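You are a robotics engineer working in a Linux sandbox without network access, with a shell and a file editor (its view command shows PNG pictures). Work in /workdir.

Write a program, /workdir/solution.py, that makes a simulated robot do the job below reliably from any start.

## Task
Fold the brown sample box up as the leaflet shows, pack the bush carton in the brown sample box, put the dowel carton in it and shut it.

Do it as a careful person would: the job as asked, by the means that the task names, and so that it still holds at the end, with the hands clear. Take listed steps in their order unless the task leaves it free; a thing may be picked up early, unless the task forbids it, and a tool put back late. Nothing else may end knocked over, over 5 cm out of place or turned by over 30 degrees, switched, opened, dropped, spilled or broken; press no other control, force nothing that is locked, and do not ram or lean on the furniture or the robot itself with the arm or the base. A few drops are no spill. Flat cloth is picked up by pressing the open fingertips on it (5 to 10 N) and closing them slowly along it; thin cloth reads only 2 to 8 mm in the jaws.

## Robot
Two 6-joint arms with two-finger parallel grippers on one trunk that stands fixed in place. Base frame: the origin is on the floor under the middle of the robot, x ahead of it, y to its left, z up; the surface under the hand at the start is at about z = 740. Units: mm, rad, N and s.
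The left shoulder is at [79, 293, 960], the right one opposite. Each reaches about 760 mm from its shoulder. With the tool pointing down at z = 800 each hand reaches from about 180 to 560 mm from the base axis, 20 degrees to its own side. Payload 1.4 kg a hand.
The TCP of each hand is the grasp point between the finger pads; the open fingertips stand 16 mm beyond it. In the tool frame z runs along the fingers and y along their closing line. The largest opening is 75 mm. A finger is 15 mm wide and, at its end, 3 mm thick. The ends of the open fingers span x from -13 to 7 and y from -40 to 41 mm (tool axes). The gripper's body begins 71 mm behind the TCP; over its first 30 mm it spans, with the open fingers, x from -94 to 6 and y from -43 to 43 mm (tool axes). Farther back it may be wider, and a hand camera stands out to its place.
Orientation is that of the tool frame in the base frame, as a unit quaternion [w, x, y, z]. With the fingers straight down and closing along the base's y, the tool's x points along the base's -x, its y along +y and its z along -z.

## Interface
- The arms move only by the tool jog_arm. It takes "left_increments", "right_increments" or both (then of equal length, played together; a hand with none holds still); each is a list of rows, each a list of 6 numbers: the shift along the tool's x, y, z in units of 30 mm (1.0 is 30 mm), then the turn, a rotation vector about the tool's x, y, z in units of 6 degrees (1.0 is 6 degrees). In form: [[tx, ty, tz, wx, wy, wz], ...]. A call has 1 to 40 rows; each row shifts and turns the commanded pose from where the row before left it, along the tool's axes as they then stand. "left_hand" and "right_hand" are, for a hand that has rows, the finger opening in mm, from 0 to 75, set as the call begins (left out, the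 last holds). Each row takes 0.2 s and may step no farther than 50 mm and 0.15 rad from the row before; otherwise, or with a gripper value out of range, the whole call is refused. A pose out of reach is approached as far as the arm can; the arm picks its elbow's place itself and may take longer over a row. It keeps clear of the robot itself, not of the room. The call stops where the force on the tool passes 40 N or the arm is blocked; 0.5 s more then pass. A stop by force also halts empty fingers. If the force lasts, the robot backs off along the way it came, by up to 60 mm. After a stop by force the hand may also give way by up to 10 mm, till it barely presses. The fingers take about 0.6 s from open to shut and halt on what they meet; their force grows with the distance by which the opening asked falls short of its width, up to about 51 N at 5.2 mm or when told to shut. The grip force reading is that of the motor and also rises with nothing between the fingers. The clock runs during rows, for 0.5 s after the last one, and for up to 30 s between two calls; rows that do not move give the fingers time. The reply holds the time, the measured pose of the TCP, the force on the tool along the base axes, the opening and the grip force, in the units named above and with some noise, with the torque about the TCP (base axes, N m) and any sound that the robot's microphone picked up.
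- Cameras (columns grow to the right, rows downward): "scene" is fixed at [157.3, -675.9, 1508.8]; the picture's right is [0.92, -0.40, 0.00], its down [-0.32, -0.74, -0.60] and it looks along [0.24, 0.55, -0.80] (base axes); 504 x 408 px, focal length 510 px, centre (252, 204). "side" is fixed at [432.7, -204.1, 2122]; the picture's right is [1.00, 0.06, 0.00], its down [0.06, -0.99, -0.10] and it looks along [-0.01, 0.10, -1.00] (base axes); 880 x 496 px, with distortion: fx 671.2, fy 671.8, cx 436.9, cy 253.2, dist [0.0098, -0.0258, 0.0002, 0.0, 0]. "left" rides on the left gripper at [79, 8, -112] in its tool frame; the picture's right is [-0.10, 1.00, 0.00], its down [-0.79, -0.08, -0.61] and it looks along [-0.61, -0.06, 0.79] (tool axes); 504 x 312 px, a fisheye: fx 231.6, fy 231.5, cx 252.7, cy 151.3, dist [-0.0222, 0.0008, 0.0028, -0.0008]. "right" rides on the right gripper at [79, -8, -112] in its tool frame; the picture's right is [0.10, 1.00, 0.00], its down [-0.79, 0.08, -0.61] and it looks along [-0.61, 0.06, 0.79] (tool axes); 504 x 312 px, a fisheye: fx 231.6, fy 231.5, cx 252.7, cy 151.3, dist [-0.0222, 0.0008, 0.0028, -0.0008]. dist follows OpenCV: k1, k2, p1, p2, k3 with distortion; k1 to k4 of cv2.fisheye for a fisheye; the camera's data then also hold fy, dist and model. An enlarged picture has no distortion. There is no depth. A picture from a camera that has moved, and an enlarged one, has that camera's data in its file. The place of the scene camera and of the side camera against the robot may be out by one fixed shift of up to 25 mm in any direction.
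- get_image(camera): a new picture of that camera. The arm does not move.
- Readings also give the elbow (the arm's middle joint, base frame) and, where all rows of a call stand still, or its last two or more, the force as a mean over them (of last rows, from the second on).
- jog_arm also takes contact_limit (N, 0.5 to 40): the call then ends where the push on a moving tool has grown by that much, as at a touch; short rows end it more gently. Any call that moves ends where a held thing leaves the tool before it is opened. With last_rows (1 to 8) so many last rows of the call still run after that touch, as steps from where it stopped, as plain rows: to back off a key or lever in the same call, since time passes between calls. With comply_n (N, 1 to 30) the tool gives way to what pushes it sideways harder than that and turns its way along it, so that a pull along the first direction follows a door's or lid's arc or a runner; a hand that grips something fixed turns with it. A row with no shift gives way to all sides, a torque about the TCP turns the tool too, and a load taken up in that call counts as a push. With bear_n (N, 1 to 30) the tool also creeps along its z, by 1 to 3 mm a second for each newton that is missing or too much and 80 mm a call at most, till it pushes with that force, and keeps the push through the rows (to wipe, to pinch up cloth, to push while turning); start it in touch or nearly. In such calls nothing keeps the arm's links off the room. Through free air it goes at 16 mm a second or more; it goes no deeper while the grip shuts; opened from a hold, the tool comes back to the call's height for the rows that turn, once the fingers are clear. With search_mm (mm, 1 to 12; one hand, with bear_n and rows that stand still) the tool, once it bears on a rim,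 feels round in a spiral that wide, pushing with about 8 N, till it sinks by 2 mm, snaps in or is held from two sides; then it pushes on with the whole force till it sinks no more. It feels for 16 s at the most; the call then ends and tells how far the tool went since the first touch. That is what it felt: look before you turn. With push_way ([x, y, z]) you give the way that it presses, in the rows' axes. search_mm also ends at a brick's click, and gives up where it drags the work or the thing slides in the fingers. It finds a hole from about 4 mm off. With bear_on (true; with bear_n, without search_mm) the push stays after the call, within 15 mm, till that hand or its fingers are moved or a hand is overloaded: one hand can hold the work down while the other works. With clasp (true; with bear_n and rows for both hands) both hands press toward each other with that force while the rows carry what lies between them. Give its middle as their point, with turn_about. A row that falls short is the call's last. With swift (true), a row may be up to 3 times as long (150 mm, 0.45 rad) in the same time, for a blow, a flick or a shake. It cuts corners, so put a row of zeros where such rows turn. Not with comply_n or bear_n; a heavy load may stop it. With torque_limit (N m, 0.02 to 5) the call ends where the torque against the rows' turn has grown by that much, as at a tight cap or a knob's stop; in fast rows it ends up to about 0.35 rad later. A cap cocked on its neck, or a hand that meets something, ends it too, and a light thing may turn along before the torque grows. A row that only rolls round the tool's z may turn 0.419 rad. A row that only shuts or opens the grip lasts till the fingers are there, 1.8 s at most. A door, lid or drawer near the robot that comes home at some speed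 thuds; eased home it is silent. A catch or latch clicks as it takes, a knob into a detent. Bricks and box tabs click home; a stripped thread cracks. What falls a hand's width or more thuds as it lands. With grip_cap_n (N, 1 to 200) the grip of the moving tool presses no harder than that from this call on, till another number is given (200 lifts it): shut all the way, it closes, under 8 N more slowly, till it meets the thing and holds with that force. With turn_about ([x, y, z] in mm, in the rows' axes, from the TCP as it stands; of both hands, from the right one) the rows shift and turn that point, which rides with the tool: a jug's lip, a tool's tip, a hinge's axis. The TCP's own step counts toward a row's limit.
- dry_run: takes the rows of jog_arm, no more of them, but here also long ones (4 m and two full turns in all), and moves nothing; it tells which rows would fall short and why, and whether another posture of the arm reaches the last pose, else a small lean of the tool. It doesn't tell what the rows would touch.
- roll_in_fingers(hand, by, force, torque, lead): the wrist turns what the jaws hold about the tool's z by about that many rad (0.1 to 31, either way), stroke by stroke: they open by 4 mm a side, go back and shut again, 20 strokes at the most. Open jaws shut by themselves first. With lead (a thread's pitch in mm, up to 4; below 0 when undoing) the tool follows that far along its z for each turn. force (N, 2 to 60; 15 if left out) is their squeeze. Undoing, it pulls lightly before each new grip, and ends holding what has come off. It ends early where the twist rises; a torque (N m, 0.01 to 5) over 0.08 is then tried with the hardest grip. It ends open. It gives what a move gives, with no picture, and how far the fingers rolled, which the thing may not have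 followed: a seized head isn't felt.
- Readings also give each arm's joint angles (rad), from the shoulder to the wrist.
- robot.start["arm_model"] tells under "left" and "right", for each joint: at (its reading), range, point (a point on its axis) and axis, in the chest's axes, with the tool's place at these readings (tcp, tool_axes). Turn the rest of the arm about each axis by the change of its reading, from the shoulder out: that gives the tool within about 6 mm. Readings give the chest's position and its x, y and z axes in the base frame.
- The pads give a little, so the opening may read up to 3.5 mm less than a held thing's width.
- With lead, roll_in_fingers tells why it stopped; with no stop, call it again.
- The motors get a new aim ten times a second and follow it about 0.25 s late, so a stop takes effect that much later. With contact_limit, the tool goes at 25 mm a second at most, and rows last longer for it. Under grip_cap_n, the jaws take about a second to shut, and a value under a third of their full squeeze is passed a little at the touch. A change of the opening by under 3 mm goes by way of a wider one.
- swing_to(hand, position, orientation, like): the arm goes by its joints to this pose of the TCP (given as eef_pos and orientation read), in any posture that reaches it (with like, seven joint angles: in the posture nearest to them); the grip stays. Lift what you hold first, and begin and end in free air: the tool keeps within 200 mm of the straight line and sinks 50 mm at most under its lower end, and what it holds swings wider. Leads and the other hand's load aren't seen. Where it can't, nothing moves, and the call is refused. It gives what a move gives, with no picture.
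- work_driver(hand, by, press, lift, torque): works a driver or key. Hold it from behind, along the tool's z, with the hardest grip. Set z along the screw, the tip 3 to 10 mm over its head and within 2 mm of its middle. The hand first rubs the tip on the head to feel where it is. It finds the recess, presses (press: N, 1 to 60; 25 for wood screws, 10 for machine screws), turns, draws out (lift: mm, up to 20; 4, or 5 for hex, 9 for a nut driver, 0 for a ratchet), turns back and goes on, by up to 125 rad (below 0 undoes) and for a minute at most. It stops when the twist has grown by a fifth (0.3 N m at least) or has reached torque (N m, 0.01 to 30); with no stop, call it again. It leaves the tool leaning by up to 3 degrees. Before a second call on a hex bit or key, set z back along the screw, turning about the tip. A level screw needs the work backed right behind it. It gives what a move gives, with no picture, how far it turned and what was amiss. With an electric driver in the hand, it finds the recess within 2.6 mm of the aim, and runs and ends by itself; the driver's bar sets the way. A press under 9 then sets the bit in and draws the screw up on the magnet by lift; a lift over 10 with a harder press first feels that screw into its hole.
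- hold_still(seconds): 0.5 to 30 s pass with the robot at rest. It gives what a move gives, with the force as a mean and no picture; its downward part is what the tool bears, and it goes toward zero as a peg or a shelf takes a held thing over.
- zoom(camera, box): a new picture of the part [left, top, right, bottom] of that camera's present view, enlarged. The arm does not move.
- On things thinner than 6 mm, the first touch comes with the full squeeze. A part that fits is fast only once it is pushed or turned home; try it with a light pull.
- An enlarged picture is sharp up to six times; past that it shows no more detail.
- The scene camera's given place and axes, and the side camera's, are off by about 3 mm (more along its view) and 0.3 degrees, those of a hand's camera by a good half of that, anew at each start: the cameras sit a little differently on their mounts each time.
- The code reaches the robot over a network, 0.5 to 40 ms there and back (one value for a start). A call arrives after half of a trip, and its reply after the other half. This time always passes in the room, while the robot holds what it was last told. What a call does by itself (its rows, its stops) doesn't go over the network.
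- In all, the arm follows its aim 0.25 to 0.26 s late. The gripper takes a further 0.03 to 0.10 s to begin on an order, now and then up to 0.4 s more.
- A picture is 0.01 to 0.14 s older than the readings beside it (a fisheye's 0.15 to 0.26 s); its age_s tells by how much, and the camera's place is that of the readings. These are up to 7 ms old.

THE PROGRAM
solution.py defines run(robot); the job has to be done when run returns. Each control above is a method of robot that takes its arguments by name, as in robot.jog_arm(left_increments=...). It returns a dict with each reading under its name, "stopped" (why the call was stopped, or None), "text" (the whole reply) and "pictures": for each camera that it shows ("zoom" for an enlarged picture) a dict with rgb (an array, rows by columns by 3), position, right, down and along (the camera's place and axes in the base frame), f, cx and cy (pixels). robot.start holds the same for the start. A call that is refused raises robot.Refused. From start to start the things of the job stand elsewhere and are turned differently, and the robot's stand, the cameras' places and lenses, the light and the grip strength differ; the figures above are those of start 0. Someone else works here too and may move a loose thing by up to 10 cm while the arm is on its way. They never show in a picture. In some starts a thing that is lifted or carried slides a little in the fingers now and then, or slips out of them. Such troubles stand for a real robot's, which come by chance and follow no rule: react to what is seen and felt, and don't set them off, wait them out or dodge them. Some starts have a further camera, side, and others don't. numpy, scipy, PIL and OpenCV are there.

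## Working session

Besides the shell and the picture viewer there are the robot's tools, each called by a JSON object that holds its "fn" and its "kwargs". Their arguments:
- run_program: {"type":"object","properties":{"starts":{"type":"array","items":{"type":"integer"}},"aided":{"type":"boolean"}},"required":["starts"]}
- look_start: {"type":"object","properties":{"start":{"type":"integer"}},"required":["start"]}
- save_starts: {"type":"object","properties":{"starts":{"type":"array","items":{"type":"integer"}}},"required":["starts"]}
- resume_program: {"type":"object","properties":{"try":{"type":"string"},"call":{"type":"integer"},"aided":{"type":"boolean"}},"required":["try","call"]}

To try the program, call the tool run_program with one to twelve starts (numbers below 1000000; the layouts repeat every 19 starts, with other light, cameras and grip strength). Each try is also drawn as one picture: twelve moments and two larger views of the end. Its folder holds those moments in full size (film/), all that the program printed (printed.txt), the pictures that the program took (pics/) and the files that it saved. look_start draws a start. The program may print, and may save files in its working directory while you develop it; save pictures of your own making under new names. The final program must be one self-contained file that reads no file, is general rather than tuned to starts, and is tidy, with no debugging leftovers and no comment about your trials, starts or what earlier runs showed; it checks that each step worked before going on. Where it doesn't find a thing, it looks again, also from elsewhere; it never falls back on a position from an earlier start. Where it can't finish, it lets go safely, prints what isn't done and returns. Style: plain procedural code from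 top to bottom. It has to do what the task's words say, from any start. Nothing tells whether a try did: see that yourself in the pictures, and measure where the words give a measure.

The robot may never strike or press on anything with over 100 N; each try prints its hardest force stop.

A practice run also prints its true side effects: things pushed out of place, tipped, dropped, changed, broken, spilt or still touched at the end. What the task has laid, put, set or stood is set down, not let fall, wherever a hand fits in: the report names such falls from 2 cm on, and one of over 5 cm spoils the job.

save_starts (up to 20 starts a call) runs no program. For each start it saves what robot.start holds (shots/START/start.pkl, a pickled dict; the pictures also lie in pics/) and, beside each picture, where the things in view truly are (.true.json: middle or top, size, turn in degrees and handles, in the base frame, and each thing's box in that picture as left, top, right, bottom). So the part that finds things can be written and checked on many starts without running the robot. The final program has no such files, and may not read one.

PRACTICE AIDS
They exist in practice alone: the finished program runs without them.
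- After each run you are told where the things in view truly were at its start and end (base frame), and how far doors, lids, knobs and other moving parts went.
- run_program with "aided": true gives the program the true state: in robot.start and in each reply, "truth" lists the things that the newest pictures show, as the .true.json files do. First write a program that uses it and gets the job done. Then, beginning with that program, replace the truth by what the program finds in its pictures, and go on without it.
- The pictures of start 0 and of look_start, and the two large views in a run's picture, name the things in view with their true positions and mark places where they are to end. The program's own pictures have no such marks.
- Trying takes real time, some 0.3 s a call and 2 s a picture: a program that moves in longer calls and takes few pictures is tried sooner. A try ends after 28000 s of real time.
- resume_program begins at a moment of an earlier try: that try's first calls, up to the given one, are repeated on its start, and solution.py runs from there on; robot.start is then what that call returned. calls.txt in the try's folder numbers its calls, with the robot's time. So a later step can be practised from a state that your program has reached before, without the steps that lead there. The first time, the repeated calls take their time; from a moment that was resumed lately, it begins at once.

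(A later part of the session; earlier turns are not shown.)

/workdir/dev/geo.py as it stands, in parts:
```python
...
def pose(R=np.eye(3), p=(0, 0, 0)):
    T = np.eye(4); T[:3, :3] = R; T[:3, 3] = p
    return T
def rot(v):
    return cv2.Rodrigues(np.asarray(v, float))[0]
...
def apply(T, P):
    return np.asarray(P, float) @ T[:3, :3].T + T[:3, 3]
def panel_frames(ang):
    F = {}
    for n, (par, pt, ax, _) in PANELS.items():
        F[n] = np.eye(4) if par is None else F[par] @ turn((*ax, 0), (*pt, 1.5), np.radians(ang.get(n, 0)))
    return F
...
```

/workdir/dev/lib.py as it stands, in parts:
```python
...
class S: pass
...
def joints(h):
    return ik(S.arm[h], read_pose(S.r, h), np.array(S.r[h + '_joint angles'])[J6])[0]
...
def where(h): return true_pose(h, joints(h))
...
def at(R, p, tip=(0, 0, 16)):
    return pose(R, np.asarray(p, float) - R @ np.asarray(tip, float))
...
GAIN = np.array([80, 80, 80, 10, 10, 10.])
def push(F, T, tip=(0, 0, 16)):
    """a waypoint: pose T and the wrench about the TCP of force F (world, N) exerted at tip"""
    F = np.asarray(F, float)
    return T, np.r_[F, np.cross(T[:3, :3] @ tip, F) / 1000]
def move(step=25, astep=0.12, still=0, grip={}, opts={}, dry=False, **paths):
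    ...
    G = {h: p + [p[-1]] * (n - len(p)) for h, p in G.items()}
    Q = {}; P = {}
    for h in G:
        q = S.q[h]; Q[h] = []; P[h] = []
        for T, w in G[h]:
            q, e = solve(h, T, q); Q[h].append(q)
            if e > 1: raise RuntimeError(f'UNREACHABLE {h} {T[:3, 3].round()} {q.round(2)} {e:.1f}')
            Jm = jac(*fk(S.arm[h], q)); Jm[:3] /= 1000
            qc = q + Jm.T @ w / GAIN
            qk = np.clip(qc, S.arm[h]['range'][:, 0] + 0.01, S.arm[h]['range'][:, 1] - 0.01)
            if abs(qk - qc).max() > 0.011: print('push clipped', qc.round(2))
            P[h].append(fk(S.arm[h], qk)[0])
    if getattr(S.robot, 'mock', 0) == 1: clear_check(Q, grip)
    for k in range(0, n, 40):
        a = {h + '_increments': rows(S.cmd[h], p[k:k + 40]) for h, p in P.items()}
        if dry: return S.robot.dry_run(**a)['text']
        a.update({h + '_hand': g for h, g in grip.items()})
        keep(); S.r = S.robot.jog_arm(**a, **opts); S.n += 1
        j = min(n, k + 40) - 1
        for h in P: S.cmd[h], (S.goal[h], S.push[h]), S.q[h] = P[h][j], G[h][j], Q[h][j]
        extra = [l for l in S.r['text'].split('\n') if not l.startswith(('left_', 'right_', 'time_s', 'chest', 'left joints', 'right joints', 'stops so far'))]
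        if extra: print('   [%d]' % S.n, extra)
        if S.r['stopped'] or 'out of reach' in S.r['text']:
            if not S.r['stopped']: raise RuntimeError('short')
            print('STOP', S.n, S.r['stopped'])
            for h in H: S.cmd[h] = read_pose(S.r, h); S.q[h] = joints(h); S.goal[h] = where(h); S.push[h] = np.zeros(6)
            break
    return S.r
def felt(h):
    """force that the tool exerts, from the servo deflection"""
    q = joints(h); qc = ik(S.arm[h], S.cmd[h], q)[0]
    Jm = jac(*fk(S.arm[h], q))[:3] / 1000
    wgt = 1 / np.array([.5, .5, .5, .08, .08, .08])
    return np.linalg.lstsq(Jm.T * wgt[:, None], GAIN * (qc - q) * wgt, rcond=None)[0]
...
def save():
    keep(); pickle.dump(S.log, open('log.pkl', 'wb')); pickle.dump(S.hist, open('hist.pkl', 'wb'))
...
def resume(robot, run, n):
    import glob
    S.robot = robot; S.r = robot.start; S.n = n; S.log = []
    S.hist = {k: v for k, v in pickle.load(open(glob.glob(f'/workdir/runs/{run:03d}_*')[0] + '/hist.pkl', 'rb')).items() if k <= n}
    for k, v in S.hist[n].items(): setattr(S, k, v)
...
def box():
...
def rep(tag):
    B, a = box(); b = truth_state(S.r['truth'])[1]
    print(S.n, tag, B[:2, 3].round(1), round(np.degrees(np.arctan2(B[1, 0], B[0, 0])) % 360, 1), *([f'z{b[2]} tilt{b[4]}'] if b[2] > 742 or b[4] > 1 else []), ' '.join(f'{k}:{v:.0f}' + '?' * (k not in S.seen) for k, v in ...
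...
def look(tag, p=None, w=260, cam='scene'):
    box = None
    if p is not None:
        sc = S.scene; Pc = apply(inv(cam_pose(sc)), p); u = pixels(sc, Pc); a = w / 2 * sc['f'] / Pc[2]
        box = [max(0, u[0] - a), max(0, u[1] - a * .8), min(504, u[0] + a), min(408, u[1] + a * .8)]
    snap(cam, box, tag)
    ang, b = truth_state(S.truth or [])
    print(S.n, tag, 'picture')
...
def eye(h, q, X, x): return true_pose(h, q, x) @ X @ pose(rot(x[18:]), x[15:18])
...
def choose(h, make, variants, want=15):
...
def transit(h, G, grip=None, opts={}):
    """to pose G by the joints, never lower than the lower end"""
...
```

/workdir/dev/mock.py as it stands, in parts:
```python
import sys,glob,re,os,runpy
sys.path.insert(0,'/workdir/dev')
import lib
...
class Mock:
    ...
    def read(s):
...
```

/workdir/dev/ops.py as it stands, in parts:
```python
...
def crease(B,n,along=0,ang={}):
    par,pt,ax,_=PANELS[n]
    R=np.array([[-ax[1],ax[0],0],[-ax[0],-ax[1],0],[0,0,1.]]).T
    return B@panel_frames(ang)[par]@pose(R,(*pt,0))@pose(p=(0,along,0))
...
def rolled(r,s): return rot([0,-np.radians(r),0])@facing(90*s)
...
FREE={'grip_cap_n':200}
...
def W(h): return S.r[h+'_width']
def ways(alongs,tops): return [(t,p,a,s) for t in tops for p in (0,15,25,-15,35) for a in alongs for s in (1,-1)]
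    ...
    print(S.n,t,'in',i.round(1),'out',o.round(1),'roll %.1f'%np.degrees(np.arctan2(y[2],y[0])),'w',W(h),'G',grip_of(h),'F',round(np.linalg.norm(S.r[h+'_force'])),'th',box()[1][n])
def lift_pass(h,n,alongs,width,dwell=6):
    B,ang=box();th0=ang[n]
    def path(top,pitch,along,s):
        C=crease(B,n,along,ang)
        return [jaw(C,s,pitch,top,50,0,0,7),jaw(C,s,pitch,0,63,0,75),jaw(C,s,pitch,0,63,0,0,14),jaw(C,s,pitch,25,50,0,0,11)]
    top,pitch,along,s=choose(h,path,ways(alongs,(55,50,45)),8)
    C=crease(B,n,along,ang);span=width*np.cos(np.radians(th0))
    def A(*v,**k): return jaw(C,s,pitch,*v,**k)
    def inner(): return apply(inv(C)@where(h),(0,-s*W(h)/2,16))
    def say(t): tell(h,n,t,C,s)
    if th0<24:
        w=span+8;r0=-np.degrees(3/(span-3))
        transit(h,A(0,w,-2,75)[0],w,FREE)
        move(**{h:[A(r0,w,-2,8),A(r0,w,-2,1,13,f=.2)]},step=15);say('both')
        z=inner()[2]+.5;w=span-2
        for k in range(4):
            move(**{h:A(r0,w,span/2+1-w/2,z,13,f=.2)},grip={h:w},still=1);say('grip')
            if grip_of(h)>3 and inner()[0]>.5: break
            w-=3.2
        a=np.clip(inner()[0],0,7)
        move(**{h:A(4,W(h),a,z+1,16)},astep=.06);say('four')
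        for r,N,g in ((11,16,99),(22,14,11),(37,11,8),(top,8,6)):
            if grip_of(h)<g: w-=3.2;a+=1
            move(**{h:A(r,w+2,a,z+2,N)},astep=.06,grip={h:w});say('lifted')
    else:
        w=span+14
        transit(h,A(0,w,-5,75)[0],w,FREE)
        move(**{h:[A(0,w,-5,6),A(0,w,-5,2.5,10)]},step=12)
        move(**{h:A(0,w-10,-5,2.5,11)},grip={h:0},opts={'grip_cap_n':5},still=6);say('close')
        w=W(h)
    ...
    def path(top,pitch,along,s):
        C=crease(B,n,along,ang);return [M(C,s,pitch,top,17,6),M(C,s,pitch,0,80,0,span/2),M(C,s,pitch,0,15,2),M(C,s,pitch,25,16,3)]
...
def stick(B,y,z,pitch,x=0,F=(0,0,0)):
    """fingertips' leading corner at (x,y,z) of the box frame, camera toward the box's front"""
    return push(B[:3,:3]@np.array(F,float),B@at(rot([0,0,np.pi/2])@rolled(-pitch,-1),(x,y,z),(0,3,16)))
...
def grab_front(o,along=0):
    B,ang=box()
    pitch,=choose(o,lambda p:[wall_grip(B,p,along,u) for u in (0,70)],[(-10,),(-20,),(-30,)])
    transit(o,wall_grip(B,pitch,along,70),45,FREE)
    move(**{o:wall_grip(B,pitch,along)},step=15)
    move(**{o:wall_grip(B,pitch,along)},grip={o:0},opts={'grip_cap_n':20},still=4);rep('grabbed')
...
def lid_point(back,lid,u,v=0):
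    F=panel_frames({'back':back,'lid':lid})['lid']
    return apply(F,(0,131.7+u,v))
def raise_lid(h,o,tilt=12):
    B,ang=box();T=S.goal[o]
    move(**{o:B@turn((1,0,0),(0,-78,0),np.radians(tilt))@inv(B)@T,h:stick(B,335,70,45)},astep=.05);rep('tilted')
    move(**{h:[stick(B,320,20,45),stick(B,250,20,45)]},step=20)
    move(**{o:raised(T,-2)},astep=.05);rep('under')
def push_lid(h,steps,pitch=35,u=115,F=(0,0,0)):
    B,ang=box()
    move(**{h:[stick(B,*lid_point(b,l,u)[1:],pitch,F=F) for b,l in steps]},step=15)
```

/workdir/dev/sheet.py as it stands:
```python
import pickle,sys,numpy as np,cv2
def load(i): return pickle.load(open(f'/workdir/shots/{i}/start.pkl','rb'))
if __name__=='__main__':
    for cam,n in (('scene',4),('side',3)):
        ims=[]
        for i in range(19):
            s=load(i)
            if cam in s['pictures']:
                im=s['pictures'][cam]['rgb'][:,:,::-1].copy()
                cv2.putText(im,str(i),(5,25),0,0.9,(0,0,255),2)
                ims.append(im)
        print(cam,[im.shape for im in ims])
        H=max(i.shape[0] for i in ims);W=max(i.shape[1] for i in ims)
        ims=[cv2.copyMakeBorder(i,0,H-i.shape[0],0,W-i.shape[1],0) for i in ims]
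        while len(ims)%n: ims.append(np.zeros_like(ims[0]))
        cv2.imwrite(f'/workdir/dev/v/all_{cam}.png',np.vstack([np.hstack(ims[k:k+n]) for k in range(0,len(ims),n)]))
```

```bash
cd /workdir; cat shots/0/pics/000_scene.true.json | python3 -c "
import json,sys
d=json.load(sys.stdin)
for e in (d if isinstance(d,list) else d.get('things',d)): print(json.dumps(e)[:420])
"; cat dev/vis0.py; ls start0/pics dev/v | head -50
```

```text
{"name": "brown sample box", "centre": [389.0, -144.0, 741.0], "size": [183.0, 153.0, 3.0], "yaw": -175.0, "tilt": 0, "foot_top_z": [740.0, 743.0], "box": [191, 157, 315, 252]}
{"name": "bush carton", "centre": [468.0, 199.0, 748.0], "size": [85.0, 48.0, 17.0], "yaw": 18.0, "tilt": 0, "foot_top_z": [740.0, 757.0], "box": [206, 64, 245, 94]}
{"name": "brown sample box inside", "top": [389.0, -146.0, 743.0], "size": [156.0, 116.0], "yaw": -175.0}
{"name": "dowel carton", "centre": [366.0, 298.0, 748.0], "size": [75.0, 46.0, 17.0], "yaw": -1.0, "tilt": 0, "foot_top_z": [740.0, 757.0]}
{"name": "brown sample box inner wall", "centre": [376.0, 21.0, 741.0], "handles": [[374.0, 40.0, 741.0]], "moves": "turns", "axis": [1.0, 0.08, 0.0], "pivot": [378.0, -6.0, 741.0], "now": -0.0, "shut_open": [90.0, 0.0], "box": [170, 122, 258, 168]}
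{"name": "brown sample box wall top", "centre": [378.0, -10.0, 741.0], "moves": "turns", "axis": [1.0, 0.08, 0.0], "pivot": [378.0, -13.0, 741.0], "now": -0.0, "shut_open": [90.0, 0.0], "box": [179, 138, 260, 170]}
{"name": "brown sample box right side", "centre": [270.0, -154.0, 741.0], "moves": "turns", "axis": [-0.08, 1.0, 0.0], "pivot": [298.0, -152.0, 741.0], "now": -0.0, "shut_open": [90.0, 0.0], "box": [164, 192, 225, 264]}
{"name": "brown sample box right front ear", "centre": [262.0, -52.0, 741.0], "handles": [[265.0, -29.0, 741.0]], "moves": "turns", "axis": [1.0, 0.08, 0.0], "pivot": [264.0, -81.0, 741.0], "now": -0.0, "shut_open": [90.0, 0.0], "box": [158, 171, 190, 202]}
{"name": "brown sample box front wall", "centre": [381.0, -40.0, 741.0], "moves": "turns", "axis": [1.0, 0.08, 0.0], "pivot": [383.0, -68.0, 741.0], "now": -0.0, "shut_open": [90.0, 0.0], "box": [179, 139, 274, 191]}
{"name": "brown sample box right back ear", "centre": [279.0, -256.0, 741.0], "handles": [[285.0, -278.0, 741.0]], "moves": "turns", "axis": [-1.0, -0.08, 0.0], "pivot": [276.0, -227.0, 741.0], "now": 0.0, "shut_open": [90.0, 0.0], "box": [198, 251, 239, 288]}
{"name": "brown sample box left front ear", "centre": [499.0, -32.0, 741.0], "handles": [[487.0, -11.0, 741.0]], "moves": "turns", "axis": [1.0, 0.08, 0.0], "pivot": [503.0, -62.0, 741.0], "now": -0.0, "shut_open": [90.0, 0.0], "box": [262, 132, 298, 158]}
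{"name": "brown sample box back wall", "centre": [398.0, -248.0, 741.0], "moves": "turns", "axis": [-1.0, -0.08, 0.0], "pivot": [395.0, -221.0, 741.0], "now": -0.0, "shut_open": [90.0, 0.0], "box": [227, 212, 332, 277]}
{"name": "brown sample box left side", "centre": [508.0, -135.0, 741.0], "moves": "turns", "axis": [0.08, -1.0, 0.0], "pivot": [480.0, -137.0, 741.0], "now": -0.0, "shut_open": [90.0, 0.0], "box": [276, 149, 339, 211]}
{"name": "brown sample box right lid wing", "centre": [298.0, -359.0, 741.0], "handles": [[282.0, -374.0, 741.0]], "moves": "turns", "axis": [-0.08, 1.0, 0.0], "pivot": [319.0, -354.0, 741.0], "now": 0.0, "shut_open": [90.0, 0.0], "box": [234, 279, 283, 348]}
{"name": "brown sample box lid", "centre": [406.0, -347.0, 741.0], "moves": "turns", "axis": [-1.0, -0.08, 0.0], "pivot": [400.0, -275.0, 741.0], "now": 0.0, "shut_open": [90.0, 0.0], "box": [243, 235, 378, 349]}
{"name": "brown sample box left back ear", "centre": [516.0, -237.0, 741.0], "handles": [[507.0, -260.0, 741.0]], "moves": "turns", "axis": [-1.0, -0.08, 0.0], "pivot": [515.0, -208.0, 741.0], "now": 0.0, "shut_open": [90.0, 0.0], "box": [316, 200, 352, 235]}
import numpy as np,cv2
from geo import *
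def brown(rgb):
    im=cv2.GaussianBlur(rgb.astype('f4'),(0,0),0.7)
    return (im[...,0]-im[...,2])/(im.sum(-1)+12), im.mean(-1)
def inside(poly,P):
    poly=np.asarray(poly,float);a=poly;b=np.roll(poly,-1,0)
    x,y=P[...,0,None],P[...,1,None]
    c=((a[:,1]>y)!=(b[:,1]>y))&(x<(b[:,0]-a[:,0])*(y-a[:,1])/(b[:,1]-a[:,1]+1e-12)+a[:,0])
    return c.sum(-1)%2==1
def flat_edges(step=4):
    P=[];N=[]
    for n,(_,_,_,poly) in PANELS.items():
        poly=np.array(poly,float)
        for a,b in zip(poly,np.roll(poly,-1,0)):
            L=np.linalg.norm(b-a)
            if L<6: continue
            t=(b-a)/L;nn=np.array([t[1],-t[0]])
            for s in np.arange(3,L-2.9,step):
                p=a+t*s
                if any(inside(q[3],p+nn*d) for q in PANELS.values() for d in (1,5)): continue
                P.append(p);N.append(nn)
    return np.array(P),np.array(N)
EP,EN=flat_edges()
def sample(im,u): return cv2.remap(im,u[...,0].astype('f4'),u[...,1].astype('f4'),cv2.INTER_LINEAR,borderMode=cv2.BORDER_CONSTANT,borderValue=np.nan)
def find_edges(pic,M,rng,BL):
    # M: box->camera
    b,l=BL
    eye=inv(M)[:3,3]
    P=np.c_[EP,np.where(((eye[:2]-EP)*EN).sum(1)>0,0.5,3.)]
    T=np.c_[-EN[:,1],EN[:,0],0*EN[:,0]]
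    u=pixels(pic,apply(M,P));t=pixels(pic,apply(M,P+T))-u;o=pixels(pic,apply(M,P+np.c_[EN,0*EN[:,0]]))-u
    n=np.c_[t[:,1],-t[:,0]];n/=np.linalg.norm(n,axis=1)[:,None];n*=np.sign((n*o).sum(1))[:,None]
    s=np.arange(-rng-4,rng+4.01,0.5)
    U=u[:,None]+n[:,None]*s[:,None]
    pb=sample(b,U);pl=sample(l,U)
    g=pb[:,6:-10]-pb[:,10:-6]
    ok=(pb[:,:-16]>0.09)&(pb[:,16:]<0.06)&(pl[:,16:]>0.75*pl[:,:-16])
    g=np.nan_to_num(np.where(ok,g,0))
    k=g.argmax(1);i=np.arange(len(k));good=(g[i,k]>0.04)&(k>0)&(k<g.shape[1]-1)
    k=np.clip(k,1,g.shape[1]-2)
    d=(g[i,k-1]-g[i,k+1])/(2*(g[i,k-1]-2*g[i,k]+g[i,k+1])-1e-9)
    off=s[8:-8][k]+np.clip(d,-1,1)*0.5
    return P[good],(u+n*off[:,None])[good],n[good]
def fit_cam(pic,C,B):
    from scipy.optimize import least_squares
    BL=brown(pic['rgb']);x=np.zeros(6)
    f=lambda x:C@pose(rot(x[3:]),x[:3])
    for rng in (25,15,8,4,3):
        P,u,n=find_edges(pic,inv(f(x))@B,rng,BL)
        res=lambda x:np.r_[((pixels(pic,apply(inv(f(x))@B,P))-u)*n).sum(1),x[:3]/10]
        s=least_squares(res,x,loss='soft_l1',f_scale=rng/10,x_scale=[1,1,1,.005,.005,.005]);x=s.x
    cov=np.linalg.inv(s.jac.T@s.jac)
    return f(x),len(P),np.median(abs(s.fun)),cov,(P,u,n)
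dev/v:
a.png
all_scene.png
all_side.png
b.png
ortho.png

start0/pics:
000_left.json
000_left.png
000_right.json
000_right.png
000_scene.json
000_scene.png
000_side.json
000_side.png
```

View /workdir/start0/pics/000_scene.png

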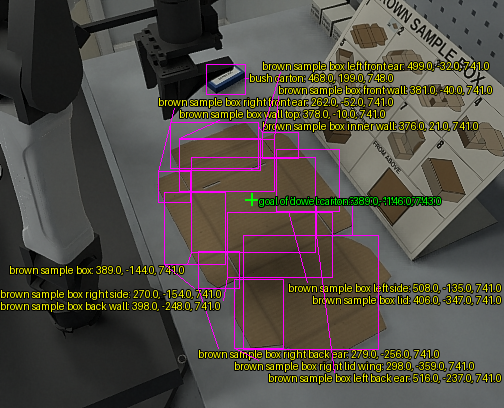

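View /workdir/runs/054_start0/film.png

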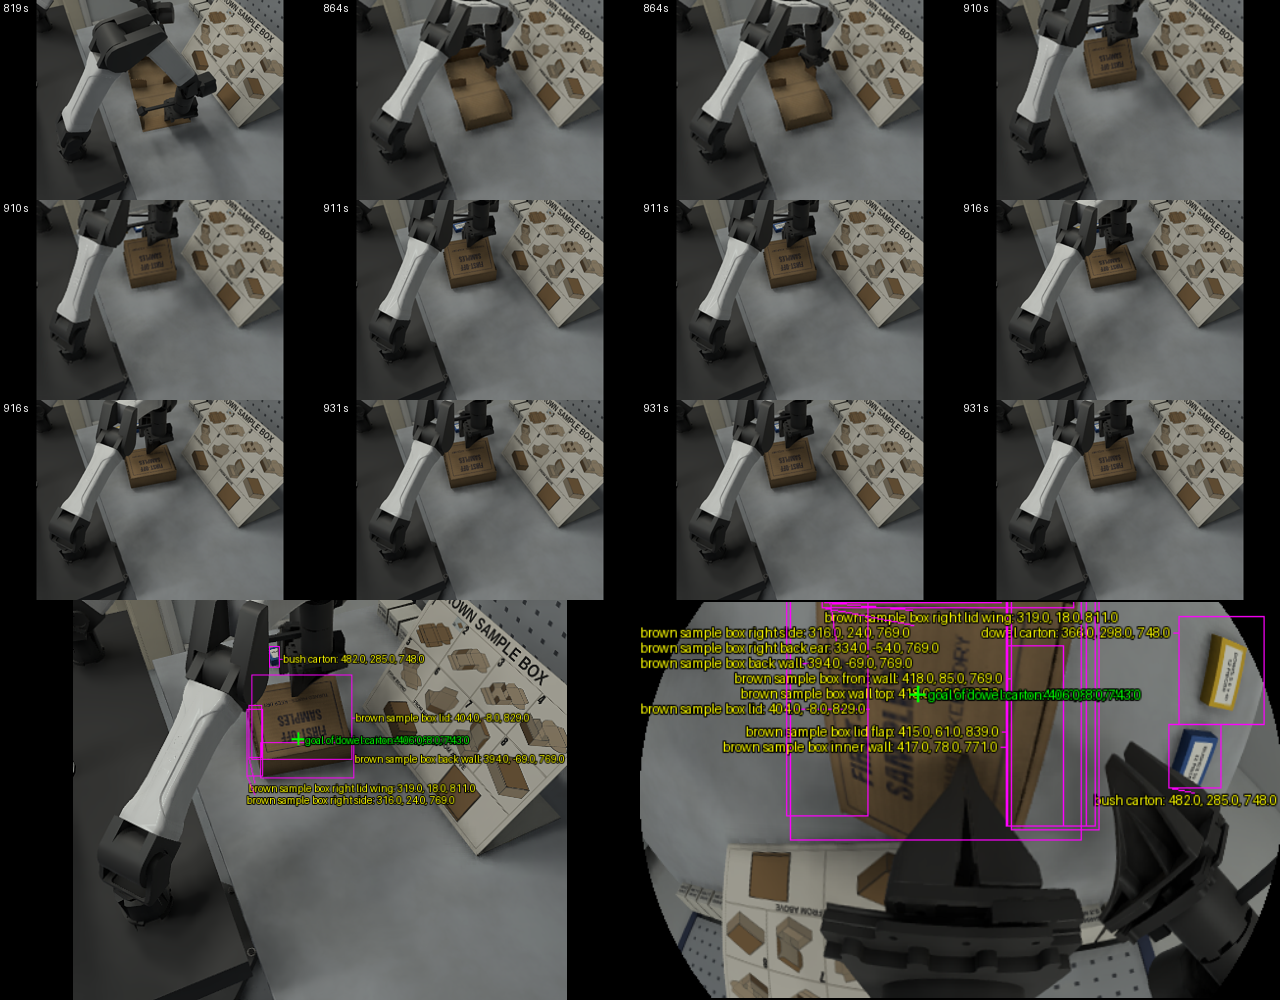

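```bash
cd /workdir/dev; python3 - <<'E'
s=open('lib.py').read()
s=s.replace("qc = q + Jm.T @ w / GAIN\n            qk","qc = q + Jm.T @ w / GAIN + S.var.get('bias' + h, 0)\n            qk")
s=s.replace("S.push[h] = np.zeros(6)\n            break","S.push[h] = np.zeros(6); S.var['bias' + h] = 0\n            break")
s+='''
def trim(h, gain=1):
    S.var['bias' + h] = S.var.get('bias' + h, 0) + gain * (S.q[h] - joints(h))
'''
open('lib.py','w').write(s)
s=open('ops.py').read()
s=s.replace("def lift_pass(h,n,alongs,width,dwell=6):","def lift_pass(h,n,alongs,width,dwell=3,variants=None):")
s=s.replace("choose(h,path,ways(alongs,(55,50,45)),8)\n    C=crease(B,n,along,ang);span","choose(h,path,variants or ways(alongs,(42,)),8)\n    C=crease(B,n,along,ang);span")
s=s.replace("((11,16,99),(22,14,11),(37,11,8),(top,8,6))","((11,16,99),(22,14,11),(32,12,8),(top,10,6))")
s+='''
def fork(B,r,w,y,z,F=(0,0,0),which=1,x=0):
    """camera toward the box's +x; leaning r to the front; which=1: the front finger's tip at (y,z)"""
    t=(0,which*w/2,16)
    return push(B[:3,:3]@np.array(F,float),B@at(rot([0,0,-np.pi/2])@rolled(-r,1),(x,y,z),t),t)
def flap_point(lid,flap,d,back=90):
    return apply(panel_frames({'back':back,'lid':lid,'flap':flap})['flap'],(0,274.8+d,0))[1:]
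'''
open('ops.py','w').write(s)
E
cat > ../solution.py <<'E'
import sys; sys.path.insert(0,'/workdir/dev')
from ops import *
def run(robot):
  try:
    resume(robot,55,313)
    h='right';o='left'
    V=[(42,p,a,s) for p in (0,15,25,-15) for a,s in ((30,1),(-30,-1))]
    lift_pass(h,'flap',None,46.7,variants=V)
    if box()[1]['flap']<24: lift_pass(h,'flap',None,46.7,variants=V)
    grab_front(o)
    transit(h,stick(box()[0],335,90,45)[0],0)
    raise_lid(h,o)
    push_lid(h,[(t,0) for t in (25,35,45)],45,u=125);rep('45')
    push_lid(h,[(t,0) for t in (55,65,75)],45);rep('75')
    push_lid(h,[(85,0),(90,5)],40);rep('90')
    push_lid(h,[(90,12)],35);rep('lid12');look('12')
    B,ang=box()
    move(left=fork(B,0,30,-78,32),grip={o:30},opts=FREE,still=1);rep('open')
    move(left=[fork(B,20,30,-78,48),fork(B,50,30,-78,50)],astep=.08);rep('rolled')
    for l,p in ((25,35),(40,30),(55,25)):
        push_lid(h,[(90,l)],p,u=100);rep(f'lid{l}')
    look('55')
  finally: save()
E
python3 mock.py "(400.2,-26.2,172.9)" "{}" | grep -v -E "^[0-9]+ "
python3 - <<'E'
from ops import *
B=np.eye(4)
for r in (0,30):
    T=fork(B,r,30,-78,50)[0];print(T.round(2), apply(T,(0,15,16)),apply(T,(0,-15,16)))
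E
```

```text
choose right ((29, 'body'), (42, 0, -30, -1))
choose right ((29, 'body'), (42, 0, -30, -1))
choose left ((112, 'joint3'), (-10,))
mock done
[[  1.   0.   0.   0.]
 [  0.  -1.   0. -63.]
 [  0.   0.  -1.  66.]
 [  0.   0.   0.   1.]] [  0. -78.  50.] [  0. -48.  50.]
[[  1.    -0.    -0.     0.  ]
 [  0.    -0.87   0.5  -73.01]
 [ -0.    -0.5   -0.87  71.36]
 [  0.     0.     0.     1.  ]] [  0. -78.  50.] [  0.         -52.01923789  65.        ]
```

{"fn": "resume_program", "kwargs": {"try": "055_start0", "call": 313, "aided": true}}

```text
start 0: the program ran to its end; ended at 790 s after 40 calls; force stops 0; side effects: sample box front is still touched; sample box lid is still touched; picture: runs/056_start0/film.png
truly, at the start (base frame, mm): brown sample box middle [389.0, -144.0, 741.0], turned -175.0 degrees; bush carton middle [468.0, 199.0, 748.0], turned 18.0 degrees; brown sample box inside top [389.0, -146.0, 743.0], turned -175.0 degrees; dowel carton middle [366.0, 298.0, 748.0], turned -1.0 degrees; brown sample box inner wall middle [376.0, 21.0, 741.0], turned to -0.0 degrees (shut 90.0, open 0.0); brown sample box wall top middle [378.0, -10.0, 741.0], turned to -0.0 degrees (shut 90.0, open 0.0); brown sample box right side middle [270.0, -154.0, 741.0], turned to -0.0 degrees (shut 90.0, open 0.0); brown sample box right front ear middle [262.0, -52.0, 741.0], turned to -0.0 degrees (shut 90.0, open 0.0); brown sample box front wall middle [381.0, -40.0, 741.0], turned to -0.0 degrees (shut 90.0, open 0.0); brown sample box right back ear middle [279.0, -256.0, 741.0], turned to 0.0 degrees (shut 90.0, open 0.0); brown sample box left front ear middle [499.0, -32.0, 741.0], turned to -0.0 degrees (shut 90.0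, open 0.0); brown sample box back wall middle [398.0, -248.0, 741.0], turned to -0.0 degrees (shut 90.0, open 0.0); brown sample box left side middle [508.0, -135.0, 741.0], turned to -0.0 degrees (shut 90.0, open 0.0); brown sample box right lid wing middle [298.0, -359.0, 741.0], turned to 0.0 degrees (shut 90.0, open 0.0); brown sample box lid middle [406.0, -347.0, 741.0], turned to 0.0 degrees (shut 90.0, open 0.0); brown sample box left back ear middle [516.0, -237.0, 741.0], turned to 0.0 degrees (shut 90.0, open 0.0)
truly, at the end (base frame, mm): brown sample box middle [404.0, -24.0, 741.0], turned 173.0 degrees; bush carton middle [482.0, 285.0, 748.0], turned -1.0 degrees; brown sample box inside top [404.0, -25.0, 743.0], turned 173.0 degrees; dowel carton middle [366.0, 298.0, 748.0], turned -1.0 degrees; brown sample box wall top middle [413.0, 49.0, 797.0], turned to 78.6 degrees (shut 90.0, open 0.0); brown sample box lid middle [402.0, -42.0, 839.0], turned to 52.8 degrees (shut 90.0, open 0.0); brown sample box inner wall middle [413.0, 45.0, 771.0], turned to 100.5 degrees (shut 90.0, open 0.0); brown sample box front wall middle [414.0, 52.0, 769.0], turned to 89.6 degrees (shut 90.0, open 0.0); brown sample box lid flap middle [412.0, 37.0, 884.0], turned to 31.1 degrees (shut 90.0, open 0.0); brown sample box right lid wing middle [316.0, -16.0, 825.0], turned to 86.8 degrees (shut 90.0, open 0.0); brown sample box left lid wing middle [491.0, -38.0, 825.0], turned to 86.8 degrees (shut 90.0, open 0.0); brown sample box back wall middle [395.0, -100.0, 769.0], turned to 90.4 degrees (shut 90.0, open 0.0); brown sample box right side middle [313.0, -12.0, 769.0], turned to 88.8 degrees (shut 90.0, open 0.0); brown sample box left side middle [495.0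, -35.0, 769.0], turned to 88.8 degrees (shut 90.0, open 0.0); brown sample box right back ear middle [333.0, -89.0, 770.0], turned to 90.0 degrees (shut 90.0, open 0.0); brown sample box left back ear middle [457.0, -104.0, 770.0], turned to 90.0 degrees (shut 90.0, open 0.0)
truly, parts that move: brown sample box inner wall turns from 90 (shut) to 0 (open) degrees: -0 at the start, -0 to 100.5 on the way, 100.5 at the end; brown sample box wall top turns from 90 (shut) to 0 (open) degrees: -0 at the start, -0 to 81.2 on the way, 78.6 at the end; brown sample box right side turns from 90 (shut) to 0 (open) degrees: -0 at the start, -0 to 89 on the way, 88.8 at the end; brown sample box right front ear turns from 90 (shut) to 0 (open) degrees: -0 at the start, -0 to -0 on the way, -0 at the end; brown sample box front wall turns from 90 (shut) to 0 (open) degrees: -0 at the start, -0 to 90.4 on the way, 89.6 at the end; brown sample box right back ear turns from 90 (shut) to 0 (open) degrees: 0 at the start, 0 to 147.8 on the way, 90 at the end; brown sample box left front ear turns from 90 (shut) to 0 (open) degrees: -0 at the start, -0 to -0 on the way, -0 at the end; brown sample box back wall turns from 90 (shut) to 0 (open) degrees: -0 at the start, -3.6 to 90.5 on the way, 90.4 at the end
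choose right ((29, 'body'), (42, 0, -30, -1))
315 both in [0.7 1.4] out [53.9 -1.1] roll -2.6 w 53.2 G 0.2 F 18 th 12.0
316 grip in [5.3 1.2] out [50.2 -0.8] roll -2.5 w 44.9 G 8.4 F 14 th 12.0
317 four in [4.3 1.2] out [49.   3.6] roll 3.1 w 44.7 G 7.2 F 17 th 17.5
   [318] ['stopped in row 2 (right hand): the held thing left the tool; the commanded pose is now the measured one']
STOP 318 stopped in row 2 (right hand): the held thing left the tool; the commanded pose is now the measured one
318 lifted in [7.2 5.1] out [47.6  8.3] roll 4.5 w 40.6 G 0.1 F 3 th 16.8
319 lifted in [6.7 4.9] out [42.6 19. ] roll 21.6 w 38.6 G 5.5 F 17 th 31.1
320 lifted in [4.8 6.3] out [37.1 25.8] roll 31.2 w 37.8 G 20.1 F 16 th 41.1
321 lifted in [4.7 7.4] out [33.1 32.4] roll 41.3 w 37.8 G 20.2 F 15 th 51.3
324 let go [400.  -26.2] 172.6 bear-:88 flap:20 w 0.0 69.7
choose right ((28, 'body'), (42, 0, -30, -1))
326 both in [0.3 1.7] out [51.6 -1.2] roll -3.2 w 51.4 G 0.0 F 17 th 20.5
327 grip in [5.4 1.2] out [47.8 -0.9] roll -2.9 w 42.5 G 5.5 F 15 th 18.5
328 four in [4.7 1.5] out [47.1  4.3] roll 3.8 w 42.5 G 5.1 F 15 th 24.9
329 lifted in [4.6 1.8] out [45.6  9.4] roll 10.5 w 41.7 G 16.2 F 15 th 32.1
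330 lifted in [3.3 2.5] out [42.1 17.3] roll 20.8 w 41.5 G 15.3 F 15 th 42.9
331 lifted in [2.6 3.2] out [38.  24.1] roll 30.5 w 41.1 G 13.0 F 12 th 53.2
332 lifted in [2.6 4.7] out [32.5 30.6] roll 41.0 w 39.5 G 4.8 F 13 th 64.8
335 let go [398.8 -28.7] 172.8 flap:32 w 0.0 69.5
choose left ((112, 'joint3'), (-10,))
338 grabbed [398.6 -29.2] 172.8 bear+:87 inner:100 w 9.0 69.5
340 tilted [398.5 -27.3] 172.1 z756.0 tilt11 back:-2 w 9.0 0.0
342 under [399.8 -27.4] 172.6 top:80 back:9 lid:8 flap:38 w 9.0 0.0
343 45 [400.  -27.4] 172.7 z743.0 tilt1 back:32 lid:12 flap:32 w 9.0 0.0
344 75 [400.  -24.2] 172.7 back:64 lid:12 w 9.0 0.0
345 90 [400.  -24.2] 172.7 bear+:89 bear-:89 back:85 lid:10 w 9.0 0.0
346 lid12 [400.2 -24.2] 172.8 back:90 w 9.0 0.0
347 12 picture
348 open [401.8 -24. ] 172.5 z746.0 tilt3 top:79 inner:100 back:89 lid:7 w 30.2 0.0
349 rolled [401.6 -27.6] 171.4 z748.0 tilt5  w 30.2 0.0
350 lid25 [404.  -23.8] 172.7 back:90 lid:19 w 30.0 0.0
351 lid40 [404.  -23.8] 172.7 lid:38 w 30.0 0.0
352 lid55 [404.2 -23.8] 172.8 lid:53 wing-:87 w 30.2 0.0
353 55 picture
```

```bash
cd /workdir/dev; cat > ../solution.py <<'E'
import sys; sys.path.insert(0,'/workdir/dev')
from ops import *
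def run(robot):
  try:
    resume(robot,56,353)
    h='right';o='left'
    B,ang=box()
    def say(t):
        B1,a=box();p=apply(inv(B1)@where(o),(0,W(o)/2,16))[1:];q=apply(inv(B1)@where(h),(0,0,16))[1:]
        rep(f'{t} L{p.round()} F{felt(o).round()} R{q.round()}')
    move(left=[fork(B,50,30,-150,60),fork(B,25,45,-140,170)],right=stick(B,*lid_point(90,55,85)[1:],45));say('away')
    B,ang=box()
    y,z=flap_point(55,ang['flap'],25)
    move(left=fork(B,25,45,y,z+15),grip={o:45})
    move(left=fork(B,25,45,*flap_point(57,42,25),F=(0,0,-1.5)),step=8);say('on flap')
    move(right=stick(B,70,150,45));say('right off')
    B,ang=box()
    transit(h,fork(B,-18,0,95,90)[0])
    move(right=[fork(B,-18,0,88,10),fork(B,-18,0,82.5,1,F=(0,0,-14))],step=15);say('stop');look('stop')
    B,ang=box()
    for l,f in ((58,55),(60,70),(61,85),(62,97),(63,105),(66,105),(70,105),(73,105),(76,103)):
        move(left=fork(B,25,45,*flap_point(l,f,25),F=(0,0,-1.5)),step=8);trim(o,.8);say(f'{l},{f}')
    look('in')
  finally: save()
E
python3 mock.py "(404.2,-23.8,172.8)" "{}" | grep -v -E "^[0-9]+ "
```

```text
mock done
```

{"fn": "resume_program", "kwargs": {"try": "056_start0", "call": 353, "aided": true}}

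```text
start 0: the program ran to its end; ended at 808 s after 17 calls; force stops 0; side effects: sample box flap is still touched; sample box back is still touched; picture: runs/057_start0/film.png
truly, at the start (base frame, mm): brown sample box middle [389.0, -144.0, 741.0], turned -175.0 degrees; bush carton middle [468.0, 199.0, 748.0], turned 18.0 degrees; brown sample box inside top [389.0, -146.0, 743.0], turned -175.0 degrees; dowel carton middle [366.0, 298.0, 748.0], turned -1.0 degrees; brown sample box inner wall middle [376.0, 21.0, 741.0], turned to -0.0 degrees (shut 90.0, open 0.0); brown sample box wall top middle [378.0, -10.0, 741.0], turned to -0.0 degrees (shut 90.0, open 0.0); brown sample box right side middle [270.0, -154.0, 741.0], turned to -0.0 degrees (shut 90.0, open 0.0); brown sample box right front ear middle [262.0, -52.0, 741.0], turned to -0.0 degrees (shut 90.0, open 0.0); brown sample box front wall middle [381.0, -40.0, 741.0], turned to -0.0 degrees (shut 90.0, open 0.0); brown sample box right back ear middle [279.0, -256.0, 741.0], turned to 0.0 degrees (shut 90.0, open 0.0); brown sample box left front ear middle [499.0, -32.0, 741.0], turned to -0.0 degrees (shut 90.0, open 0.0); brown sample box back wall middle [398.0, -248.0, 741.0], turned to -0.0 degrees (shut 90.0, open 0.0); brown sample box left side middle [508.0, -135.0, 741.0], turned to -0.0 degrees (shut 90.0, open 0.0); brown sample box right lid wing middle [298.0, -359.0, 741.0], turned to 0.0 degrees (shut 90.0, open 0.0); brown sample box lid middle [406.0, -347.0, 741.0], turned to 0.0 degrees (shut 90.0, open 0.0); brown sample box left back ear middle [516.0, -237.0, 741.0], turned to 0.0 degrees (shut 90.0, open 0.0)
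truly, at the end (base frame, mm): brown sample box middle [405.0, -38.0, 741.0], turned 173.0 degrees; bush carton middle [482.0, 285.0, 748.0], turned -1.0 degrees; brown sample box inside top [405.0, -40.0, 743.0], turned 173.0 degrees; dowel carton middle [366.0, 298.0, 748.0], turned -1.0 degrees; brown sample box back wall middle [395.0, -114.0, 769.0], turned to 90.3 degrees (shut 90.0, open 0.0); brown sample box lid flap middle [415.0, 41.0, 807.0], turned to 56.2 degrees (shut 90.0, open 0.0); brown sample box wall top middle [414.0, 35.0, 797.0], turned to 78.5 degrees (shut 90.0, open 0.0); brown sample box inner wall middle [413.0, 31.0, 771.0], turned to 100.6 degrees (shut 90.0, open 0.0); brown sample box front wall middle [414.0, 38.0, 769.0], turned to 89.6 degrees (shut 90.0, open 0.0); brown sample box right back ear middle [333.0, -103.0, 770.0], turned to 89.9 degrees (shut 90.0, open 0.0); brown sample box left back ear middle [458.0, -119.0, 770.0], turned to 89.9 degrees (shut 90.0, open 0.0); brown sample box lid middle [404.0, -44.0, 810.0], turned to 78.8 degrees (shut 90.0, open 0.0); brown sample box right lid wing middle [318.0, -26.0, 790.0], turned to 87.6 degrees (shut 90.0, open 0.0); brown sample box left lid wing middle [492.0, -48.0, 790.0], turned to 87.6 degrees (shut 90.0, open 0.0); brown sample box right side middle [313.0, -27.0, 769.0], turned to 88.8 degrees (shut 90.0, open 0.0); brown sample box left side middle [496.0, -50.0, 769.0], turned to 88.8 degrees (shut 90.0, open 0.0)
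truly, parts that move: brown sample box inner wall turns from 90 (shut) to 0 (open) degrees: -0 at the start, -0 to 100.6 on the way, 100.6 at the end; brown sample box wall top turns from 90 (shut) to 0 (open) degrees: -0 at the start, -0 to 80.9 on the way, 78.5 at the end; brown sample box right side turns from 90 (shut) to 0 (open) degrees: -0 at the start, -0 to 88.8 on the way, 88.8 at the end; brown sample box right front ear turns from 90 (shut) to 0 (open) degrees: -0 at the start, -0 to -0 on the way, -0 at the end; brown sample box front wall turns from 90 (shut) to 0 (open) degrees: -0 at the start, -0 to 90.4 on the way, 89.6 at the end; brown sample box right back ear turns from 90 (shut) to 0 (open) degrees: 0 at the start, 0 to 90 on the way, 89.9 at the end; brown sample box left front ear turns from 90 (shut) to 0 (open) degrees: -0 at the start, -0 to -0 on the way, -0 at the end; brown sample box back wall turns from 90 (shut) to 0 (open) degrees: -0 at the start, -3.6 to 90.5 on the way, 90.3 at the end
354 away L[-133.  169.] F[0. 0. 1.] R[  6. 108.] [404.8 -23. ] 173.0 lid:55 w 30.0 0.0
356 on flap L[-70. 134.] F[-0. -1. -2.] R[  5. 107.] [404.8 -24. ] 173.0 lid:56 flap:36 w 45.0 0.0
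357 right off L[-70. 133.] F[-0. -0. -2.] R[ 71. 141.] [404.6 -24. ] 173.0  w 45.0 0.0
359 stop L[-70. 133.] F[-0. -0. -2.] R[94. -3.] [404.6 -24. ] 173.0  w 45.0 0.0
360 stop picture
361 58,55 L[-73. 125.] F[-0. -1. -2.] R[92. -3.] [404.4 -26.2] 172.8 lid:59 w 45.0 0.0
362 60,70 L[-78. 112.] F[-0. -1. -1.] R[85. -3.] [404.4 -33. ] 173.0 lid:64 w 45.0 0.0
363 61,85 L[-79. 107.] F[-0. -1. -2.] R[80. -3.] [405.  -38.2] 172.7 lid:66 flap:37 w 45.1 0.0
364 62,97 L[-79. 101.] F[-1. -2. -2.] R[80. -3.] [405.  -38.2] 172.7 lid:68 flap:41 w 45.1 0.0
365 63,105 L[-78.  96.] F[-0. -3. -2.] R[80. -3.] [405.  -38.2] 172.7 lid:68 flap:48 w 45.2 0.0
366 66,105 L[-77.  91.] F[-0. -4. -3.] R[80. -3.] [405.  -38.2] 172.7 lid:70 flap:52 w 45.2 0.0
367 70,105 L[-78.  80.] F[-1. -4. -2.] R[80. -3.] [404.8 -38.2] 172.8 lid:73 flap:55 w 45.2 0.0
368 73,105 L[-79.  72.] F[-1. -4. -2.] R[80. -3.] [404.8 -38.2] 172.8 lid:76 flap:56 w 45.2 0.0
369 76,103 L[-80.  64.] F[-1. -4. -1.] R[80. -3.] [404.8 -38.2] 172.8 lid:79 w 45.2 0.0
370 in picture
```

```bash
cd /workdir/dev; cat > ../solution.py <<'E'
import sys; sys.path.insert(0,'/workdir/dev')
from ops import *
def run(robot):
  try:
    resume(robot,57,360)
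    h='right';o='left'
    B,ang=box()
    def say(t):
        B1,a=box();p=apply(inv(B1)@where(o),(0,W(o)/2,16))[1:];q=apply(inv(B1)@where(h),(0,0,16))[1:]
        rep(f'{t} L{p.round()} F{felt(o).round()} R{q.round()}')
    B=B@pose(p=(0,apply(inv(B)@where(h),(0,0,16))[1]-80,0))
    def go(l,f,N):
        p=flap_point(l,f,25);r=np.array([76.5,56.7])-p;r/=np.linalg.norm(r)
        move(left=fork(B,25,45,*p,F=(0,N*r[0]-r[1]*-1,N*r[1]-r[0])),step=8);trim(o,.8);say(f'{l},{f} {p.round()}')
    for l,f,N in ((58,42,1),(60,55,3),(61,70,5),(62,85,6),(63,97,7),(64,105,7.5),(66,105,7.5),(70,105,7.5),(73,105,7.5),(76,103,7)): go(l,f,N)
    look('in')
  finally: save()
E
python3 mock.py "(404.2,-23.8,172.8)" "{}" | grep -v -E "^[0-9]+ "
```

```text
mock done
```

{"fn": "resume_program", "kwargs": {"try": "057_start0", "call": 360, "aided": true}}

```text
start 0: the program ran to its end; ended at 809 s after 11 calls; force stops 0; side effects: sample box lid is still touched; sample box back is still touched; picture: runs/058_start0/film.png
truly, at the start (base frame, mm): brown sample box middle [389.0, -144.0, 741.0], turned -175.0 degrees; bush carton middle [468.0, 199.0, 748.0], turned 18.0 degrees; brown sample box inside top [389.0, -146.0, 743.0], turned -175.0 degrees; dowel carton middle [366.0, 298.0, 748.0], turned -1.0 degrees; brown sample box inner wall middle [376.0, 21.0, 741.0], turned to -0.0 degrees (shut 90.0, open 0.0); brown sample box wall top middle [378.0, -10.0, 741.0], turned to -0.0 degrees (shut 90.0, open 0.0); brown sample box right side middle [270.0, -154.0, 741.0], turned to -0.0 degrees (shut 90.0, open 0.0); brown sample box right front ear middle [262.0, -52.0, 741.0], turned to -0.0 degrees (shut 90.0, open 0.0); brown sample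 box front wall middle [381.0, -40.0, 741.0], turned to -0.0 degrees (shut 90.0, open 0.0); brown sample box right back ear middle [279.0, -256.0, 741.0], turned to 0.0 degrees (shut 90.0, open 0.0); brown sample box left front ear middle [499.0, -32.0, 741.0], turned to -0.0 degrees (shut 90.0, open 0.0); brown sample box back wall middle [398.0, -248.0, 741.0], turned to -0.0 degrees (shut 90.0, open 0.0); brown sample box left side middle [508.0, -135.0, 741.0], turned to -0.0 degrees (shut 90.0, open 0.0); brown sample box right lid wing middle [298.0, -359.0, 741.0], turned to 0.0 degrees (shut 90.0, open 0.0); brown sample box lid middle [406.0, -347.0, 741.0], turned to 0.0 degrees (shut 90.0, open 0.0); brown sample box left back ear middle [516.0, -237.0, 741.0], turned to 0.0 degrees (shut 90.0, open 0.0)
truly, at the end (base frame, mm): brown sample box middle [402.0, -38.0, 741.0], turned 173.0 degrees; bush carton middle [482.0, 285.0, 748.0], turned -1.0 degrees; brown sample box inside top [402.0, -40.0, 743.0], turned 173.0 degrees; dowel carton middle [366.0, 298.0, 748.0], turned -1.0 degrees; brown sample box back wall middle [393.0, -114.0, 769.0], turned to 90.4 degrees (shut 90.0, open 0.0); brown sample box wall top middle [411.0, 35.0, 797.0], turned to 78.5 degrees (shut 90.0, open 0.0); brown sample box lid flap middle [413.0, 48.0, 798.0], turned to 32.3 degrees (shut 90.0, open 0.0); brown sample box lid middle [402.0, -43.0, 802.0], turned to 84.9 degrees (shut 90.0, open 0.0); brown sample box left back ear middle [455.0, -118.0, 770.0], turned to 89.9 degrees (shut 90.0, open 0.0); brown sample box right back ear middle [331.0, -103.0, 770.0], turned to 89.9 degrees (shut 90.0, open 0.0); brown sample box inner wall middle [411.0, 31.0,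 771.0], turned to 100.6 degrees (shut 90.0, open 0.0); brown sample box front wall middle [412.0, 38.0, 769.0], turned to 89.6 degrees (shut 90.0, open 0.0); brown sample box left lid wing middle [489.0, -49.0, 782.0], turned to 87.9 degrees (shut 90.0, open 0.0); brown sample box right lid wing middle [315.0, -27.0, 782.0], turned to 87.9 degrees (shut 90.0, open 0.0); brown sample box left side middle [494.0, -49.0, 769.0], turned to 89.0 degrees (shut 90.0, open 0.0); brown sample box right side middle [311.0, -27.0, 769.0], turned to 89.0 degrees (shut 90.0, open 0.0)
truly, parts that move: brown sample box inner wall turns from 90 (shut) to 0 (open) degrees: -0 at the start, -0 to 100.6 on the way, 100.6 at the end; brown sample box wall top turns from 90 (shut) to 0 (open) degrees: -0 at the start, -0 to 78.6 on the way, 78.5 at the end; brown sample box right side turns from 90 (shut) to 0 (open) degrees: -0 at the start, -0 to 89 on the way, 89 at the end; brown sample box right front ear turns from 90 (shut) to 0 (open) degrees: -0 at the start, -0 to -0 on the way, -0 at the end; brown sample box front wall turns from 90 (shut) to 0 (open) degrees: -0 at the start, -0 to 89.6 on the way, 89.6 at the end; brown sample box right back ear turns from 90 (shut) to 0 (open) degrees: 0 at the start, 0 to 90 on the way, 89.9 at the end; brown sample box left front ear turns from 90 (shut) to 0 (open) degrees: -0 at the start, -0 to -0 on the way, -0 at the end; brown sample box back wall turns from 90 (shut) to 0 (open) degrees: -0 at the start, -0 to 90.4 on the way, 90.4 at the end
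361 58,42 [-70. 130.] L[-71. 129.] F[-0. -1. -1.] R[81. -3.] [402.4 -37. ] 173.0 lid:58 w 45.0 0.0
362 60,55 [-71. 119.] L[-67. 121.] F[-0. -3. -2.] R[80. -3.] [402.6 -38. ] 173.0 lid:61 flap:42 w 45.1 0.0
363 61,70 [-69. 111.] L[-62. 112.] F[-0. -3. -2.] R[80. -3.] [402.6 -38.2] 172.8 lid:65 flap:40 w 45.1 0.0
364 62,85 [-65. 104.] L[-60. 105.] F[-0. -4. -2.] R[80. -3.] [402.6 -38.2] 172.8 lid:69 flap:36 w 45.1 0.0
365 63,97 [-61.  99.] L[-55. 102.] F[-1. -4. -3.] R[80. -3.] [402.6 -38.2] 172.8 lid:71 flap:33 w 45.2 0.0
366 64,105 [-58.  95.] L[-57.  97.] F[-1. -5. -3.] R[80. -3.] [402.6 -38.2] 172.8 lid:73 w 45.2 0.0
367 66,105 [-60.  90.] L[-58.  91.] F[-1. -4. -3.] R[80. -3.] [402.4 -38. ] 173.0 lid:76 w 45.2 0.0
368 70,105 [-62.  81.] L[-60.  82.] F[-1. -4. -2.] R[80. -3.] [402.4 -38. ] 173.0 lid:79 w 45.2 0.0
369 73,105 [-63.  74.] L[-62.  74.] F[-1. -4. -2.] R[80. -3.] [402.4 -38. ] 173.0 lid:82 wing+:88 wing-:88 w 45.2 0.0
370 76,103 [-64.  66.] L[-62.  67.] F[-1. -4. -2.] R[80. -3.] [402.2 -38. ] 173.0 lid:85 w 45.2 0.0
371 in picture
```

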